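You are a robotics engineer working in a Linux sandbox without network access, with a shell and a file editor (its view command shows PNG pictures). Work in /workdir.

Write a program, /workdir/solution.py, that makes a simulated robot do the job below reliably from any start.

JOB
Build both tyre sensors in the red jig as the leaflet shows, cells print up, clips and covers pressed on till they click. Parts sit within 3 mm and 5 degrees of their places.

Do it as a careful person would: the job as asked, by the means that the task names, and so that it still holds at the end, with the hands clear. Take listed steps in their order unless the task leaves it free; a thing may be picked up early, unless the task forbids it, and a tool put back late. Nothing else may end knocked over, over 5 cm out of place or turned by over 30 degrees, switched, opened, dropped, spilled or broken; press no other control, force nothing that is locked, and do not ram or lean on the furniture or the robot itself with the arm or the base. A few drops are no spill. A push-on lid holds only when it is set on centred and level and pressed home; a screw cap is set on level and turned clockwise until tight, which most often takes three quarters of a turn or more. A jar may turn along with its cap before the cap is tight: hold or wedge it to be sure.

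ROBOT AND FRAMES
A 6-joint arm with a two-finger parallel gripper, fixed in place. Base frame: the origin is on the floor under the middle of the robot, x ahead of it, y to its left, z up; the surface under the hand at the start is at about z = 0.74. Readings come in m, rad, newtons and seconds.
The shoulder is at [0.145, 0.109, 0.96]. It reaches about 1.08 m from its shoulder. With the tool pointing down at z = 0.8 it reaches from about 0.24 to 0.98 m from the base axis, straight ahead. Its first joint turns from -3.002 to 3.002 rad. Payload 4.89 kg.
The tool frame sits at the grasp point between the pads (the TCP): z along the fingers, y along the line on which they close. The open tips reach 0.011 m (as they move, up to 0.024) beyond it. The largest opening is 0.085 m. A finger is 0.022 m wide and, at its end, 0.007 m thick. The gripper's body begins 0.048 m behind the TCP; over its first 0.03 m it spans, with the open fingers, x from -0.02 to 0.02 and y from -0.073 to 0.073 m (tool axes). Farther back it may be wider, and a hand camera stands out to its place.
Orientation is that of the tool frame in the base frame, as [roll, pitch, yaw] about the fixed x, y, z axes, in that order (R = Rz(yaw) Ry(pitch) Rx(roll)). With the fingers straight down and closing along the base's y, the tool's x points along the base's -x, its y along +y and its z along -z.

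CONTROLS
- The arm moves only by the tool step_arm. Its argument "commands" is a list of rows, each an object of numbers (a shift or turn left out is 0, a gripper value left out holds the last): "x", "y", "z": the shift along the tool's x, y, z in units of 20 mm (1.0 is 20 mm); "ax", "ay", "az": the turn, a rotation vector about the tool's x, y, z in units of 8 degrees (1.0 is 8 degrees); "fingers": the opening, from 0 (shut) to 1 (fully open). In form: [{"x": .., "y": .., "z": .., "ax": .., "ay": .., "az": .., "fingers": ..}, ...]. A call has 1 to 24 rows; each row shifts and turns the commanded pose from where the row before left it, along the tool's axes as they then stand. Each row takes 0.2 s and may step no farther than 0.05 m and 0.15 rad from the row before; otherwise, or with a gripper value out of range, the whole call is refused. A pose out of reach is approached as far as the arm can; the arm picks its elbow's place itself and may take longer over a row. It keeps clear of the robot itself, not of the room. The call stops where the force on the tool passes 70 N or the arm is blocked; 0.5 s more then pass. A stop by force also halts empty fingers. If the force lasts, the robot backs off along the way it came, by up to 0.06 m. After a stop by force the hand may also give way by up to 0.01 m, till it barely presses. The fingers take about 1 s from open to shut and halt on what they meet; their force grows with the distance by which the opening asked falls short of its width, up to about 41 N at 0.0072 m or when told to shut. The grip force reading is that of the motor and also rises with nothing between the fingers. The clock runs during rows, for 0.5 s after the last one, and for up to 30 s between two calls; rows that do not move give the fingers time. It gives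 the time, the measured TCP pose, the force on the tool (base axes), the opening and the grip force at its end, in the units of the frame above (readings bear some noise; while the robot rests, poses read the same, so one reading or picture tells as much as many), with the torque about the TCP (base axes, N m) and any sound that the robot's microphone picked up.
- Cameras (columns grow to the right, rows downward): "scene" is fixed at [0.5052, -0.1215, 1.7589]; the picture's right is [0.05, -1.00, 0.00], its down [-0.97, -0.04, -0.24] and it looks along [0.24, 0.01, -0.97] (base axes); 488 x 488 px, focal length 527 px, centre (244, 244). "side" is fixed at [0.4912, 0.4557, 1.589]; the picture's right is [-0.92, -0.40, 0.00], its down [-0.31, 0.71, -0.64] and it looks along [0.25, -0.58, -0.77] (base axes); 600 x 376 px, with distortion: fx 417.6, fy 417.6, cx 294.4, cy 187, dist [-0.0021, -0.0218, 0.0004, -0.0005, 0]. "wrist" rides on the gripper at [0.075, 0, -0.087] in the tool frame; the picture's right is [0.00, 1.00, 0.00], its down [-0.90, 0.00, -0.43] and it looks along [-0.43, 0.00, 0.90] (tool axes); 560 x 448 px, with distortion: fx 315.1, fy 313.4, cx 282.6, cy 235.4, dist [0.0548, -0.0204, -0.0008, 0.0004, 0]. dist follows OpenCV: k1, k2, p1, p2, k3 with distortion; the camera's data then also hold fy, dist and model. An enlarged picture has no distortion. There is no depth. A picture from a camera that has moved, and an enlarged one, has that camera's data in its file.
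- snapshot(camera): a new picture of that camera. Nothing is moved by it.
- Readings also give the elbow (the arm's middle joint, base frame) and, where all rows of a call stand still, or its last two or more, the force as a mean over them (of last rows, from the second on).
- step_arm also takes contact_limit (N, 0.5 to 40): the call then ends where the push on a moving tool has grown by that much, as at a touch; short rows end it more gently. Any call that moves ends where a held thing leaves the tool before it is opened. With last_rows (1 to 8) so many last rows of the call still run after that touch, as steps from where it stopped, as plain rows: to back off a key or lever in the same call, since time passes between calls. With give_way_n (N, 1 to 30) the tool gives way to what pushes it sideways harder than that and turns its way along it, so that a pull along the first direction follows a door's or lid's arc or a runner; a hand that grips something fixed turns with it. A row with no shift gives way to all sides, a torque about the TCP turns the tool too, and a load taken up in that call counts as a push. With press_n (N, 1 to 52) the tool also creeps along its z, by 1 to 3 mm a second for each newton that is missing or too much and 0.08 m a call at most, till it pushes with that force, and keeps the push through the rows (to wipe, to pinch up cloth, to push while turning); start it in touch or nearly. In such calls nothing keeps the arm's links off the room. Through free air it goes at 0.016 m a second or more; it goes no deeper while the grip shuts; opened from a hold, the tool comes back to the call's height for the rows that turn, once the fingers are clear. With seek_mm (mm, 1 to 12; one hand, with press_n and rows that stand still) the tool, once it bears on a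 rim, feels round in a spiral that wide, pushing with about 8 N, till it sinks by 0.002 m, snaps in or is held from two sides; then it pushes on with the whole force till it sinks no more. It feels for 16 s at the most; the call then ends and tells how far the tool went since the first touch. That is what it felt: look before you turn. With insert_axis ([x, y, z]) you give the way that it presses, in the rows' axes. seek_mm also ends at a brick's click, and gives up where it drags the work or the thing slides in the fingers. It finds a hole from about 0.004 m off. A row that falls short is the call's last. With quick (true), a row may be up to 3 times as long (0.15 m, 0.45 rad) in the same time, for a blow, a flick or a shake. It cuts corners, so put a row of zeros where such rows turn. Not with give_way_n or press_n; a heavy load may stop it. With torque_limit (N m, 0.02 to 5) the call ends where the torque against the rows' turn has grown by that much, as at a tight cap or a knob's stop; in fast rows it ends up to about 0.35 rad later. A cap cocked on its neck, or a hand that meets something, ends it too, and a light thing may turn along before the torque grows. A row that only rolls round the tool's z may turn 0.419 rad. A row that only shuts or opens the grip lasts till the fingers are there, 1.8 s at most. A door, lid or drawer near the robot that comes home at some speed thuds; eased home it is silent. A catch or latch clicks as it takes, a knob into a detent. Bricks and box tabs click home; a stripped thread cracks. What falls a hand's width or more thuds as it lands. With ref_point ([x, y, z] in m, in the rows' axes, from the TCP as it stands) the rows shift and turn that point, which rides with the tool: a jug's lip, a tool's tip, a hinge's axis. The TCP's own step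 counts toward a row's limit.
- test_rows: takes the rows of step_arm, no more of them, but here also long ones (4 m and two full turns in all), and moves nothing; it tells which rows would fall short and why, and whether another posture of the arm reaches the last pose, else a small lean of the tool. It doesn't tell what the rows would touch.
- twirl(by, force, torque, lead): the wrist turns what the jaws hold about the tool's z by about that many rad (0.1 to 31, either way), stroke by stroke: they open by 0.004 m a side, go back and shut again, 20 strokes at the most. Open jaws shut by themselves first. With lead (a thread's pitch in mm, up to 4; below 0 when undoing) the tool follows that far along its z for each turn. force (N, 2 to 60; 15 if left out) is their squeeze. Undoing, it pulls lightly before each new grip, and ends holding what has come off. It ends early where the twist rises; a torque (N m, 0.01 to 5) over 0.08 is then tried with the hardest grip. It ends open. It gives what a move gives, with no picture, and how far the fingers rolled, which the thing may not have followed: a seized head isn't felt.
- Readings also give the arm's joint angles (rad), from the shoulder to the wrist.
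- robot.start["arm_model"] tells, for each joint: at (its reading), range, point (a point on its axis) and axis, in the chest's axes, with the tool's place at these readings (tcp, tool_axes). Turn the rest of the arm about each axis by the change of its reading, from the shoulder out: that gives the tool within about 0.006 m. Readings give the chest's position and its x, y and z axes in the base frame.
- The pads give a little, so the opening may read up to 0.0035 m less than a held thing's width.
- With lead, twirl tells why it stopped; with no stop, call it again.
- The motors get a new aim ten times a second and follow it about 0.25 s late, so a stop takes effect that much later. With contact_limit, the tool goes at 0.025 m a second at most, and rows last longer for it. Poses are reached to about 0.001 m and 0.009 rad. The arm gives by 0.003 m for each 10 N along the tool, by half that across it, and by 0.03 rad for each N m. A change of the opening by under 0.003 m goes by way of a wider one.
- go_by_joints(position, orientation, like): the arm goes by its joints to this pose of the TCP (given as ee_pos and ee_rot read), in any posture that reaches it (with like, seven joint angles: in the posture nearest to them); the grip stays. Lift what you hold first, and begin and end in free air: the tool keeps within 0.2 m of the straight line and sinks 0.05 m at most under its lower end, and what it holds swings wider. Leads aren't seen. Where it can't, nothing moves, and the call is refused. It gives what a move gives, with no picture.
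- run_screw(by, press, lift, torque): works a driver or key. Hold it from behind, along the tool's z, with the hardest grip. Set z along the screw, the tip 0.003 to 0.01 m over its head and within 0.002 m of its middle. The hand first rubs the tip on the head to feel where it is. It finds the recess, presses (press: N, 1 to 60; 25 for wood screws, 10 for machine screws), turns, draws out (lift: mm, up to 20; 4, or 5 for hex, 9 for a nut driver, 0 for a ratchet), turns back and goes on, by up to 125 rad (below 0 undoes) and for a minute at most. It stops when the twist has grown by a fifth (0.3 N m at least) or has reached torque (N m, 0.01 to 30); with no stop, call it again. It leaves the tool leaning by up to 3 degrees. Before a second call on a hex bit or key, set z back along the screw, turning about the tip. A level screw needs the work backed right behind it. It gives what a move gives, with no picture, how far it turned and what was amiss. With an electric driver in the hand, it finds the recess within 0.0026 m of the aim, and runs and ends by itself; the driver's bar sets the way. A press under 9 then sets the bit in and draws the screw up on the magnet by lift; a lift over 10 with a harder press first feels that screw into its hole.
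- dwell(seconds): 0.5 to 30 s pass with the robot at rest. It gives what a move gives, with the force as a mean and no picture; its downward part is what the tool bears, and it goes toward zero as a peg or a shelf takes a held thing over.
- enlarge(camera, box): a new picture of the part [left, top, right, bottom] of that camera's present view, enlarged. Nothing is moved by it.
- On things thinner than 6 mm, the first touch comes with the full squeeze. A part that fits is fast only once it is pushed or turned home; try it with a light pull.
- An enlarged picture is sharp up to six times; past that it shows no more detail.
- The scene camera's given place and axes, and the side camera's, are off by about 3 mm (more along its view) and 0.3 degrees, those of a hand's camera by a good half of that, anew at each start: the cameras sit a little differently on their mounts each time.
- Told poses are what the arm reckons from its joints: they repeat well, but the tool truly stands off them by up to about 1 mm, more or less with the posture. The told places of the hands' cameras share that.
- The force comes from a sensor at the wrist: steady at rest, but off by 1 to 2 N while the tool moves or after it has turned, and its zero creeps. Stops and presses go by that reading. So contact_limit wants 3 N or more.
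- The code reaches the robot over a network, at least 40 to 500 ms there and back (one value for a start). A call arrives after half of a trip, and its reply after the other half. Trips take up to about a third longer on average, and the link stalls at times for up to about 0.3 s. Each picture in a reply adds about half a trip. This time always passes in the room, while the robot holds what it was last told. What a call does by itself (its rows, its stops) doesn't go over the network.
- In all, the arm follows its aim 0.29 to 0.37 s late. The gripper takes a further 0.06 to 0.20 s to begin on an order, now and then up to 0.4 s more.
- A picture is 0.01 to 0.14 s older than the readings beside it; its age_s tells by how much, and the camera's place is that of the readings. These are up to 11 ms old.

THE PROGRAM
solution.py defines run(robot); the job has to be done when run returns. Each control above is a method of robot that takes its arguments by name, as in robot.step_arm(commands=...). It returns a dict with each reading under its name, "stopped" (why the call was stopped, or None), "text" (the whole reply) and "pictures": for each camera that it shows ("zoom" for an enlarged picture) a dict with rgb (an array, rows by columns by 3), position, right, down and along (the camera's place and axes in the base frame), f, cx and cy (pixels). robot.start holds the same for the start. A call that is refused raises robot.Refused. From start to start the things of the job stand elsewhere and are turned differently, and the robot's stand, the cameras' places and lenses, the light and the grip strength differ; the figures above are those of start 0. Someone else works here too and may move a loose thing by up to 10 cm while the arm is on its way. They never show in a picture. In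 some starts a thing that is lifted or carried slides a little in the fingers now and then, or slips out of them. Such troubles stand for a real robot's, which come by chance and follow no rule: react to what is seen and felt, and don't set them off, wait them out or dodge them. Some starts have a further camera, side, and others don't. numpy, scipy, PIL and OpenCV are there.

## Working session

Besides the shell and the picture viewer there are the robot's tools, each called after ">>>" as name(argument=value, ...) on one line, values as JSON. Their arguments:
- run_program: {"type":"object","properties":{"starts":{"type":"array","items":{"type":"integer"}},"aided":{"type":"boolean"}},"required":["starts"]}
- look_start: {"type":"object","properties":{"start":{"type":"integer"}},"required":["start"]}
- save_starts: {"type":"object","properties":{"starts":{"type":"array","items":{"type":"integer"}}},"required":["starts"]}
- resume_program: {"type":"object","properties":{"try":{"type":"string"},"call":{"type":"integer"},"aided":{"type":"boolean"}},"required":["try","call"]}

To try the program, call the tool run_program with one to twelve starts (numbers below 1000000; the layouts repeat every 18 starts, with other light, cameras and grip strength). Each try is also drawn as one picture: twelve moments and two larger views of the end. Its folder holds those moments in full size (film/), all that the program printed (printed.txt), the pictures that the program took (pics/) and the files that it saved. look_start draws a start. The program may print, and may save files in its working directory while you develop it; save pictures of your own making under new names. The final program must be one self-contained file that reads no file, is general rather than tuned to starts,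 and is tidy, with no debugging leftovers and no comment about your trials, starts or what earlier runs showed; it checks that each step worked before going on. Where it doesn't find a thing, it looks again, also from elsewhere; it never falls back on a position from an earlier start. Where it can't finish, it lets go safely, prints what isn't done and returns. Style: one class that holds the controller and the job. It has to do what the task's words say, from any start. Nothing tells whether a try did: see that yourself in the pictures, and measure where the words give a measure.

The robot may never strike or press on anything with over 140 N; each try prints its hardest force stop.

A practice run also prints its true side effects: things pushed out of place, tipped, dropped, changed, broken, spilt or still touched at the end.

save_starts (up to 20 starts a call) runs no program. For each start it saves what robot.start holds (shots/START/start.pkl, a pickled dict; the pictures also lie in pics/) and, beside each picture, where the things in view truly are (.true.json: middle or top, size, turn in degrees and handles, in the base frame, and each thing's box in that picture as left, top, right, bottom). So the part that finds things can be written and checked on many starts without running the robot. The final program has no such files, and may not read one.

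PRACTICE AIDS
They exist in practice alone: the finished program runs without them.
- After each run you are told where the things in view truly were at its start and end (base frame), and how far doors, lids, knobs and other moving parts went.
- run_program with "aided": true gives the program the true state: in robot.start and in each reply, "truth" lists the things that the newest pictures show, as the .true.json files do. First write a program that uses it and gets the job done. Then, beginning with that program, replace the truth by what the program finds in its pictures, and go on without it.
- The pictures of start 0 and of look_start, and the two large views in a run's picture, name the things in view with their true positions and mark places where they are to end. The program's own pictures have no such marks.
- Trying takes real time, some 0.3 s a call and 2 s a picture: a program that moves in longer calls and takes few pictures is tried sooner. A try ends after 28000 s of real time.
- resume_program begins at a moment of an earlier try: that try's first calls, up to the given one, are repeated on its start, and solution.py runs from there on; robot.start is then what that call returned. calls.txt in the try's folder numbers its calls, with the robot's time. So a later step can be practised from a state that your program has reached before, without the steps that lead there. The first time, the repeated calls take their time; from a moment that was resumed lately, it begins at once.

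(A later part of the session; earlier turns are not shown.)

View /tmp/m.jpg

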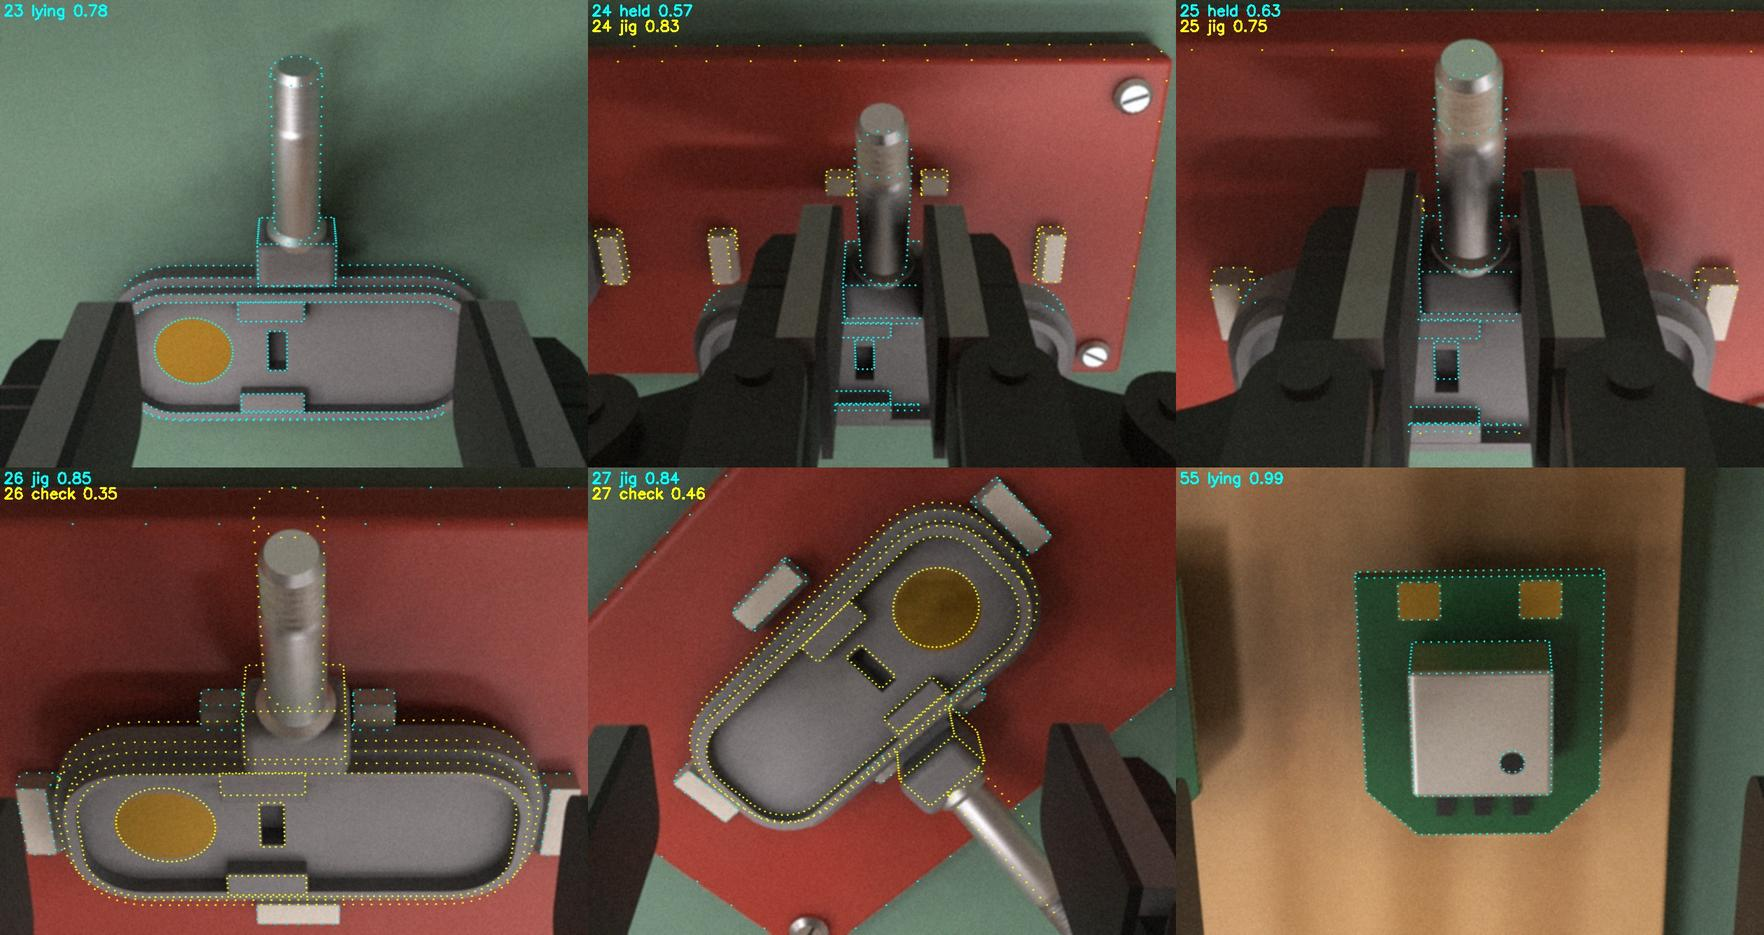

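```bash
cd /workdir && wc -l main.py && sed -n 1,420p main.py
```

```text
1394 main.py
"""Builds two tyre sensors in the red jig, in the order of the leaflet.

The fixed cameras find the things on the bench. The hand's camera measures each part before it is
gripped, in the fingers and in its place, by fitting the edges of a model of it to the picture.
Poses are 4 x 4 matrices in metres; the models are written in millimetres.
"""
from functools import lru_cache
from itertools import product
from types import SimpleNamespace as Record

import cv2
import numpy as np
from scipy.optimize import least_squares
from scipy.spatial.transform import Rotation

MM = 1e-3
DEG = np.pi / 180
EYE = np.eye(4)


# ---------------------------------------------------------------- poses

def frame(position=(0, 0, 0), rotation=np.eye(3)):
    pose = np.eye(4)
    pose[:3, :3], pose[:3, 3] = rotation, position
    return pose


def turn(axes, degrees):
    return frame(rotation=Rotation.from_euler(axes, degrees, degrees=True).as_matrix())


def shift(x=0, y=0, z=0):
    return frame(np.array([x, y, z]) * MM)


def about(point, rotvec):
    """The turn by a rotation vector about a point."""
    return frame(point, Rotation.from_rotvec(rotvec).as_matrix()) @ frame(-point)


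def inv(pose):
    return frame(-pose[:3, :3].T @ pose[:3, 3], pose[:3, :3].T)


def apply(pose, points):
    return np.asarray(points) @ pose[:3, :3].T + pose[:3, 3]


def unit(vectors):
    return vectors / np.maximum(np.linalg.norm(vectors, axis=-1, keepdims=True), 1e-12)


def difference(a, b):
    """Shift and rotation vector that lead from pose a to pose b, in the axes of a."""
    step = inv(a) @ b
    return step[:3, 3], Rotation.from_matrix(step[:3, :3]).as_rotvec()


def level(pose):
    """The pose with its tilt taken out."""
    return frame(pose[:3, 3]) @ turn("z", np.arctan2(pose[1, 0], pose[0, 0]) / DEG)


def slant(up):
    """Degrees by which a direction is off the vertical, given its upward part."""
    return np.arccos(np.clip(up, -1, 1)) / DEG


def span(reach, step):
    count = int(round(reach / step))
    return np.arange(-count, count + 1) * step


def grid(xs, ys, zs=(0,)):
    return np.array(list(product(xs, ys, zs)), float) * MM


# ---------------------------------------------------------------- shapes

def outline(points, z):
    return np.c_[np.array(points, float), np.full(len(points), z)] * MM


def ring(length, width, z, radius=0, x=0, y=0):
    """A rectangle with rounded corners."""
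    points = []
    for quarter, (sx, sy) in enumerate(((1, 1), (-1, 1), (-1, -1), (1, -1))):
        for angle in (quarter + np.linspace(0, 1, 7 if radius else 1)) * np.pi / 2:
            points.append((x + sx * (length / 2 - radius) + radius * np.cos(angle),
                           y + sy * (width / 2 - radius) + radius * np.sin(angle)))
    return outline(points, z)


def circle(diameter, z, x=0, y=0, count=32):
    angles = np.arange(count) * 2 * np.pi / count
    return outline(np.c_[x + diameter / 2 * np.cos(angles), y + diameter / 2 * np.sin(angles)], z)


def loft(*rings, pose=EYE, hollow=False, spacing=1.0):
    """A convex solid through a stack of rings: its edges, the faces beside them and its planes."""
    def flat(*arrays):
        return np.concatenate([array.reshape(-1, 3) for array in arrays])

    corners = apply(pose, np.array(rings))
    onward = np.roll(corners, -1, 1)
    sides = unit(np.cross(onward[:-1] - corners[:-1], corners[1:] - corners[:-1]))
    top = np.tile(pose[:3, 2], (1, corners.shape[1], 1))
    faces = np.concatenate([-top, sides, top])
    normals = flat(sides, top[0, 0], -top[0, 0])
    levels = (normals * flat(corners[:-1], corners[-1, 0], corners[0, 0])).sum(1)
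    return Record(start=flat(corners, corners[:-1]), end=flat(onward, corners[1:]),
                  left=flat(faces[:-1], sides), right=flat(faces[1:], np.roll(sides, 1, 1)),
                  planes=np.c_[normals, levels], hollow=hollow, spacing=spacing)


def box(length, width, bottom, top, x=0, y=0, radius=0, **options):
    return loft(ring(length, width, bottom, radius, x, y), ring(length, width, top, radius, x, y), **options)


def mark(line):
    """A closed line that shows on an upward face."""
    up = np.tile([0.0, 0.0, 1.0], (len(line), 1))
    return Record(start=line, end=np.roll(line, -1, 0), left=up, right=0 * up, planes=None, spacing=1.0)


def shape(*pieces, fineness=1.0):
    """Points along the edges of some pieces, with their solids."""
    start, end, left, right = (np.concatenate([getattr(piece, name) for piece in pieces])
                               for name in ("start", "end", "left", "right"))
    spacing = np.concatenate([np.full(len(piece.start), piece.spacing) for piece in pieces]) * MM / fineness
    counts = np.maximum(1, np.round(np.linalg.norm(end - start, axis=1) / spacing)).astype(int)
    edge = np.repeat(np.arange(len(start)), counts)
    along = np.concatenate([(np.arange(count) + 0.5) / count for count in counts])[:, None]
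    solids = [piece for piece in pieces if piece.planes is not None]
    low, high = start.min(0), start.max(0)
    return Record(points=start[edge] + along * (end - start)[edge], tangents=unit(end - start)[edge],
                  left=left[edge], right=right[edge], solids=[piece.planes for piece in solids],
                  screens=[piece.planes for piece in solids if not piece.hollow], corners=start,
                  low=low, high=high, middle=(low + high) / 2, radius=np.linalg.norm(high - low) / 2)


def moved(solids, pose):
    return [np.c_[planes[:, :3] @ pose[:3, :3].T, planes[:, 3] + planes[:, :3] @ pose[:3, :3].T @ pose[:3, 3]]
            for planes in solids]


def combined(members):
    """One shape out of several (shape, pose) pairs."""
    def turned(name):
        return np.concatenate([getattr(form, name) @ pose[:3, :3].T for form, pose in members])

    return Record(points=np.concatenate([apply(pose, form.points) for form, pose in members]),
                  tangents=turned("tangents"), left=turned("left"), right=turned("right"),
                  screens=[planes for form, pose in members for planes in moved(form.screens, pose)],
                  middle=apply(members[-1][1], members[-1][0].middle))


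def hidden(points, eye, solids, grow):
    """Which points lie behind one of the solids, seen from the eye."""
    result = np.zeros(len(points), bool)
    for planes in solids:
        here = points @ planes[:, :3].T - planes[:, 3] - grow
        there = planes[:, :3] @ eye - planes[:, 3] - grow
        cut = here / np.where(here == there, 1, here - there)
        enters = np.where(here > 0, np.where(there > 0, 2, cut), 0).max(1)
        leaves = np.where((here <= 0) & (there > 0), cut, 1).min(1)
        result |= enters < leaves
    return result


def gap(first, first_pose, second, second_pose, enough=5 * MM):
    """The room between two shapes, up to `enough`; below zero where they overlap."""
    for a, b, pose in ((first, second, inv(second_pose) @ first_pose), (second, first, inv(first_pose) @ second_pose)):
        points = apply(pose, a.points)
        points = points[((points > b.low - enough) & (points < b.high + enough)).all(1)]
        for planes in b.solids if len(points) else ():
            enough = min(enough, (points @ planes[:, :3].T - planes[:, 3]).max(1).min())
        if enough < 0:
            break
    return enough


# ---------------------------------------------------------------- the hand

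FULL_OPENING = 85.0
DOWN = turn("y", 180)


def tip(opening):
    """How far the finger tips stand beyond the TCP at an opening (both in mm)."""
    return np.sqrt(57.15 ** 2 - (opening / 2 - 5.6) ** 2) - 32.5


@lru_cache(maxsize=None)
def hand(opening):
    """Fingers, gripper, camera and wrist in the tool frame, at an opening in mm."""
    end, inner = tip(opening), opening / 2
    pieces = [box(44, 146, -80, -45, spacing=12), loft(circle(95, -290, count=12), circle(95, -80, count=12), spacing=20),
              box(50, 50, -125, -72, x=75, spacing=10)]
    for side in (1, -1):
        pieces += [box(22, 7.2, end - 38, end, y=side * (inner + 3.6), spacing=1.5),
                   box(16, 8, end - 38, end - 13, y=side * (inner + 11), spacing=4),
                   loft(ring(36, 70, -45, y=side * 38), ring(28, 22, end - 36, y=side * (inner + 11)), spacing=6)]
    return shape(*pieces)


# ---------------------------------------------------------------- the things on the bench

def site(width, xs, zs, pose=EYE, offsets=(0, 4, -4, 7.5, -7.5), cost=0.0):
    """Two parallel faces of a part, `width` apart along the y of `pose`, on which the pads can close."""
    cells = (np.arange(12) + 0.5) / 12
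    patch = grid(xs[0] + cells * (xs[1] - xs[0]), [0], zs[0] + cells * (zs[1] - zs[0]))
    return Record(width=width, patch=patch, area=(xs[1] - xs[0]) * (zs[1] - zs[0]), pose=pose, offsets=offsets, cost=cost)


def kind(form, tone, lying=(EYE,), **more):
    """A kind of thing; `lying` gives the ways in which it can rest, the usual one first."""
    rests = []
    for rotation in lying:
        x, y, _ = apply(rotation, form.middle)
        rests.append(frame([-x, -y, -apply(rotation, form.corners)[:, 2].min()]) @ rotation)
    return Record(shape=form, tone=tone, rests=rests, **more)


def part(form, tone, lying, sites, seat, twins=(EYE,), drop=0.0, lead=3.0, clicks=False, watch=(0, 0, 0)):
    """A part of the sensor.

    seat: its pose in the shell; twins: turns that leave it as it is; drop: mm it may be let go above its
    seat; lead: mm above its seat at which it first meets something; clicks: whether it snaps in;
    watch: the side of it that the hand's camera sees best.
    """
    return kind(form, tone, lying, sites=sites, seat=seat, twins=twins, drop=drop, lead=lead, clicks=clicks,
                watch=np.array(watch))


def locator(nest, heading, offset, inner, length):
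    rings = [ring(length, depth, z, x=offset, y=inner + 6.15 - depth / 2) for depth, z in ((6.15, 0), (6.15, 1.8), (4.65, 4))]
    return loft(*rings, pose=nest @ turn("z", heading), spacing=2)


JIG_HEIGHT = 12.0
NESTS = (shift(-56, 0, JIG_HEIGHT), shift(56, 0, JIG_HEIGHT))
LOCATORS = ((90, 0, 38.4, 14.1), (-90, 0, 38.4, 14.1), (180, 0, 17.4, 14.1), (0, 11.5, 17.4, 6.15), (0, -11.5, 17.4, 6.15))
BOARD_OUTLINE = ((14.95, -7), (14.95, 7), (9.5, 12.25), (-14.95, 12.25), (-14.95, -12.25), (9.5, -12.25))
ACROSS = turn("z", 90)
ON_SIDE = (turn("x", 90), turn("x", -90))
OVER = turn("x", 180)

KINDS = {
    "jig": kind(shape(box(241.4, 92.6, 0, JIG_HEIGHT - 0.3, y=5, spacing=10),
                      *(locator(nest, *place) for nest in NESTS for place in LOCATORS)), "red"),
    "stand": kind(shape(box(150, 84, 0, 12, spacing=3),
                        *(loft(circle(16, 12, x, y, 12), circle(16, 20, x, y, 12), spacing=8)
                          for x in (-52, -4) for y in (-21, 21)),
                        mark(ring(4, 9.5, 12, x=54, y=21)), mark(ring(4, 9.5, 12, x=54, y=-21))), "wood"),
    "leaflet": kind(shape(loft(ring(150, 424, 0, x=75), ring(3, 424, 265, x=148.5), spacing=8)), "white"),
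    "shell": part(
        shape(box(76.05, 34.05, 0, 5.05, radius=13, spacing=1.5), box(72.1, 30.1, 5.05, 8, radius=11, hollow=True, spacing=1.5),
              mark(ring(68.25, 26.3, 8, 9.15)), mark(circle(15.9, 5.1, -21)), mark(ring(3.9, 9.5, 5.05, x=-4)),
              mark(ring(12.9, 4.4, 7.7, x=-5.05, y=10.85)), mark(ring(12.9, 4.4, 7.7, x=-5.05, y=-10.85)),
              box(14.5, 8.7, 0.3, 11.8, y=23.35),
              loft(circle(8.3, 3, count=16), circle(8.3, 37.2, count=16), pose=shift(0, 27.2, 7.6) @ turn("x", -71.1), spacing=2)),
        "grey", [EYE],
        [site(15, (-4.5, 4.5), (1, 12), shift(y=23.5) @ ACROSS, offsets=(0, 3, -3, 6, -6)),
         site(34, (8, 25), (0, 5), offsets=(4, -4, 10.5, -10.5), cost=1.5),
         site(34, (-25, -8), (0, 5), offsets=(4, -4, 10.5, -10.5), cost=1.5),
         site(76, (-4, 4), (0, 5), ACROSS, cost=1.5)],
        seat=EYE, drop=0.5, lead=4.0, watch=(0, -1, 0)),
    "board": part(
        shape(loft(outline(BOARD_OUTLINE, 0), outline(BOARD_OUTLINE, 1.57)), box(13.77, 13.74, 1.57, 8.55, x=-1),
              mark(ring(4.08, 4.15, 1.57, x=-12.4, y=6)), mark(ring(4.08, 4.15, 1.57, x=-12.4, y=-6)),
              mark(circle(2.5, 8.55, 2, 3, 12)), fineness=1.3),
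        "green", [EYE, OVER],
        [site(14, (-8, 6), (1.6, 8.5)), site(14, (-7, 7), (3, 8.5), shift(-1) @ ACROSS, cost=1.0),
         site(24.6, (-15, 9), (0, 1.6), cost=3.0)],
        seat=shift(17.8, 0, 5), drop=0.5),
    "cell": part(
        shape(loft(circle(22.6, 0), circle(24.5, 0.8), circle(24.5, 4.5), circle(23.85, 5)), fineness=2),
        "grey", [EYE, turn("y", 90)], [site(24.5, (-1, 1), (0, 4.6), offsets=(0, 7, -7))],
        seat=shift(-21, 0, 5), twins=[turn("z", angle) for angle in range(0, 360, 30)], drop=1.7),
    "clip": part(
        shape(box(6.96, 15.85, 0, 7.93), box(15.42, 5.95, 5.06, 5.72, x=-11.21),
              loft(ring(2.2, 7.8, -3.9), ring(3.45, 9.05, -3.1), ring(3.45, 9.05, 0)), fineness=2),
        "orange", [turn("y", -25), turn("y", 90), turn("y", 180), *ON_SIDE],
        [site(16, (-3.5, 3.5), (0, 8)), site(7, (-8, 8), (0, 8), ACROSS, cost=3.0)],
        seat=shift(-4, 0, 5), lead=4.0, clicks=True, watch=(-1, 0, 0)),
    "cover": part(
        shape(box(75.7, 33.8, 0, 10.95, radius=12.8)),
        "black", [EYE, *ON_SIDE],
        [site(76, (-4, 4), (0, 11), ACROSS), site(34, (-25, 25), (0, 11), offsets=(0, 20.5, -20.5), cost=2.5)],
        seat=shift(0, 0, 5), lead=3.5, clicks=True, watch=(0, -1, 0)),
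}
PARTS = ("shell", "board", "cell", "clip", "cover")
STEPS = [("shell", 0), ("shell", 1)] + [(name, nest) for nest in (0, 1) for name in ("board", "cell", "clip", "cover")]

# Bounds on log(R/G), log(B/G) and log(G), taken against the bench mat nearby.
TONES = {
    "mat": ((-0.1, -0.1, -0.7), (0.1, 0.1, 0.5)),
    "red": ((0.8, -0.22, -1.4), (1.6, 0.2, 0)),
    "wood": ((0.33, -0.42, -0.6), (0.7, -0.1, 0.5)),
    "white": ((0.15, 0.02, 0.25), (0.4, 0.3, 2)),
    "grey": ((0.16, 0.04, -0.5), (0.4, 0.3, 1.2)),
    "black": ((0.1, 0, -3), (0.45, 0.35, -0.55)),
    "green": ((-2, -1, -2), (-0.16, -0.1, 0.2)),
    "orange": ((0.72, -2.5, -1.6), (2.5, -0.33, 0.7)),
}
# Height (mm), and least and greatest area (mm²), of the patch of its tone that shows a part.
BLOB_SIZES = {"clip": (7, 25, 500), "board": (22, 120, 1300), "cover": (9, 600, 4500), "shell": (6, 1000, 5000),
              "cell": (22, 200, 800)}


def middle_of(thing):
    return apply(thing.pose, KINDS[thing.name].shape.middle)


@lru_cache(maxsize=None)
def grips(name):
    """All ways to hold a part: tool poses in its frame, with the cost of a small or one-sided hold."""
    found = []
    for face in KINDS[name].sites:
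        centre = face.patch.mean(0)
        for lean, offset, depth in product([-5, 5, *range(-169, 183, 13)], face.offsets, (2.6, 3, 3.6, 4.4, 5.5, 7, 9)):
            leaning = frame(centre) @ turn("y", lean)
            x, _, z = apply(inv(leaning), face.patch).T / MM
            between = np.abs(x - offset) < 11
            if not between.any():
                continue
            top = z[between].max() + 0.3
            area = face.area * (between & (z > top - depth)).mean()
            if area < 4 or top - depth < z.min() - 2.5:
                continue
            cost = face.cost - 1.5 * np.log(area) + 0.06 * abs(offset)
            for side in (0, 180):
                pose = face.pose @ leaning @ shift(offset, 0, top - depth) @ turn("z", side) @ DOWN @ shift(z=-tip(face.width))
                found.append(Record(pose=pose, width=face.width, cost=cost))
    return found


class Trouble(Exception):
    """A step did not go as planned."""


class SensorBuilder:
    """The controller and the job."""

    BENCH_GUESS = 0.74
    TRAVEL_HEIGHT = 52 * MM
    MAX_LEAN = 48.0
    FAIR_FIT, GOOD_FIT, SURE_FIT = 0.45, 0.6, 0.78
    TRIES = 9

    def __init__(self, robot):
        self.robot = robot
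        start = robot.start
        self.clicks = 0
        self.read(start)
        self.fingers = FULL_OPENING
        self.read_arm_model(start)
        self.fixed_cameras = [name for name in ("scene", "side") if name in start["pictures"]]
        self.corrections = {name: EYE for name in start["pictures"]}
        self.cameras = {name: self.view_of(name, picture) for name, picture in start["pictures"].items()}
        self.mount = inv(self.tool) @ self.cameras["wrist"].pose
        self.bench = self.BENCH_GUESS
        self.bench_outline = None
        self.things = []
        self.jig = None
        self.held = None
        self.built = {}
        self.lost = None
        self.calibrated = False

    # ------------------------------------------------------------ the arm's geometry

    def read_arm_model(self, start):
        model = start["arm_model"]
        chest = frame(start["chest position"], np.array(start["chest axes"]).T)
        self.real_joints = np.linalg.norm(model["axis"], axis=1) > 0.5
        self.arm = Record(
            axes=unit(np.array(model["axis"])[self.real_joints] @ chest[:3, :3].T),
            points=apply(chest, np.array(model["point"])[self.real_joints]),
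            at=np.array(model["at"])[self.real_joints], range=np.array(model["range"])[self.real_joints],
            tool=chest @ frame(model["tcp"], np.array(model["tool_axes"]).T))

    def forward(self, joints):
        """Tool poses, joint axes and joint places for rows of joint angles."""
        pose = np.tile(EYE, (len(joints), 1, 1))
        axes, places = [], []
        for axis, point, angle in zip(self.arm.axes, self.arm.points, (joints - self.arm.at).T):
            axes.append(pose[:, :3, :3] @ axis)
            places.append(pose[:, :3, :3] @ point + pose[:, :3, 3])
            step = np.tile(EYE, (len(joints), 1, 1))
            step[:, :3, :3] = Rotation.from_rotvec(angle[:, None] * axis).as_matrix()
            step[:, :3, 3] = point - step[:, :3, :3] @ point
            pose = pose @ step
        return pose @ self.arm.tool, np.stack(axes, 1), np.stack(places, 1)

    def solve(self, poses, margin=0.25):
        """Joint angles for tool poses in the arm's usual posture, and which of them it reaches."""
        poses = np.array(poses)
        base = self.arm.points[0]

        def heading(vectors):
            return np.arctan2(vectors[..., 1], vectors[..., 0])

        swing = heading(poses[:, :3, 3] - base) - heading(self.arm.tool[:3, 3] - base)
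        joints = np.tile(self.arm.at, (len(poses), 1))
        joints[:, 0] += swing
        joints[:, 5] += swing - heading(poses[:, :3, 1]) + heading(self.arm.tool[:3, 1])
        for _ in range(24):
            tool, axes, places = self.forward(joints)
            rotation = Rotation.from_matrix(poses[:, :3, :3] @ tool[:, :3, :3].transpose(0, 2, 1)).as_rotvec()
            error = np.c_[poses[:, :3, 3] - tool[:, :3, 3], rotation]
            slopes = np.concatenate([np.cross(axes, tool[:, None, :3, 3] - places), axes], 2)
            step = np.linalg.solve(slopes @ slopes.transpose(0, 2, 1) + 1e-4 * np.eye(6), slopes @ error[..., None])[..., 0]
            joints += step / np.maximum(1, np.abs(step).max(1, keepdims=True) / 0.35)
            joints[:, 2] = np.maximum(joints[:, 2], 0.1)
        joints[:, 5] = (joints[:, 5] + np.pi) % (2 * np.pi) - np.pi
        inside = ((joints > self.arm.range[:, 0] + 0.08) & (joints < self.arm.range[:, 1] - 0.08)).all(1)
        return joints, inside & (joints[:, 2] > margin) & (np.abs(error).max(1) < 1e-3)
```

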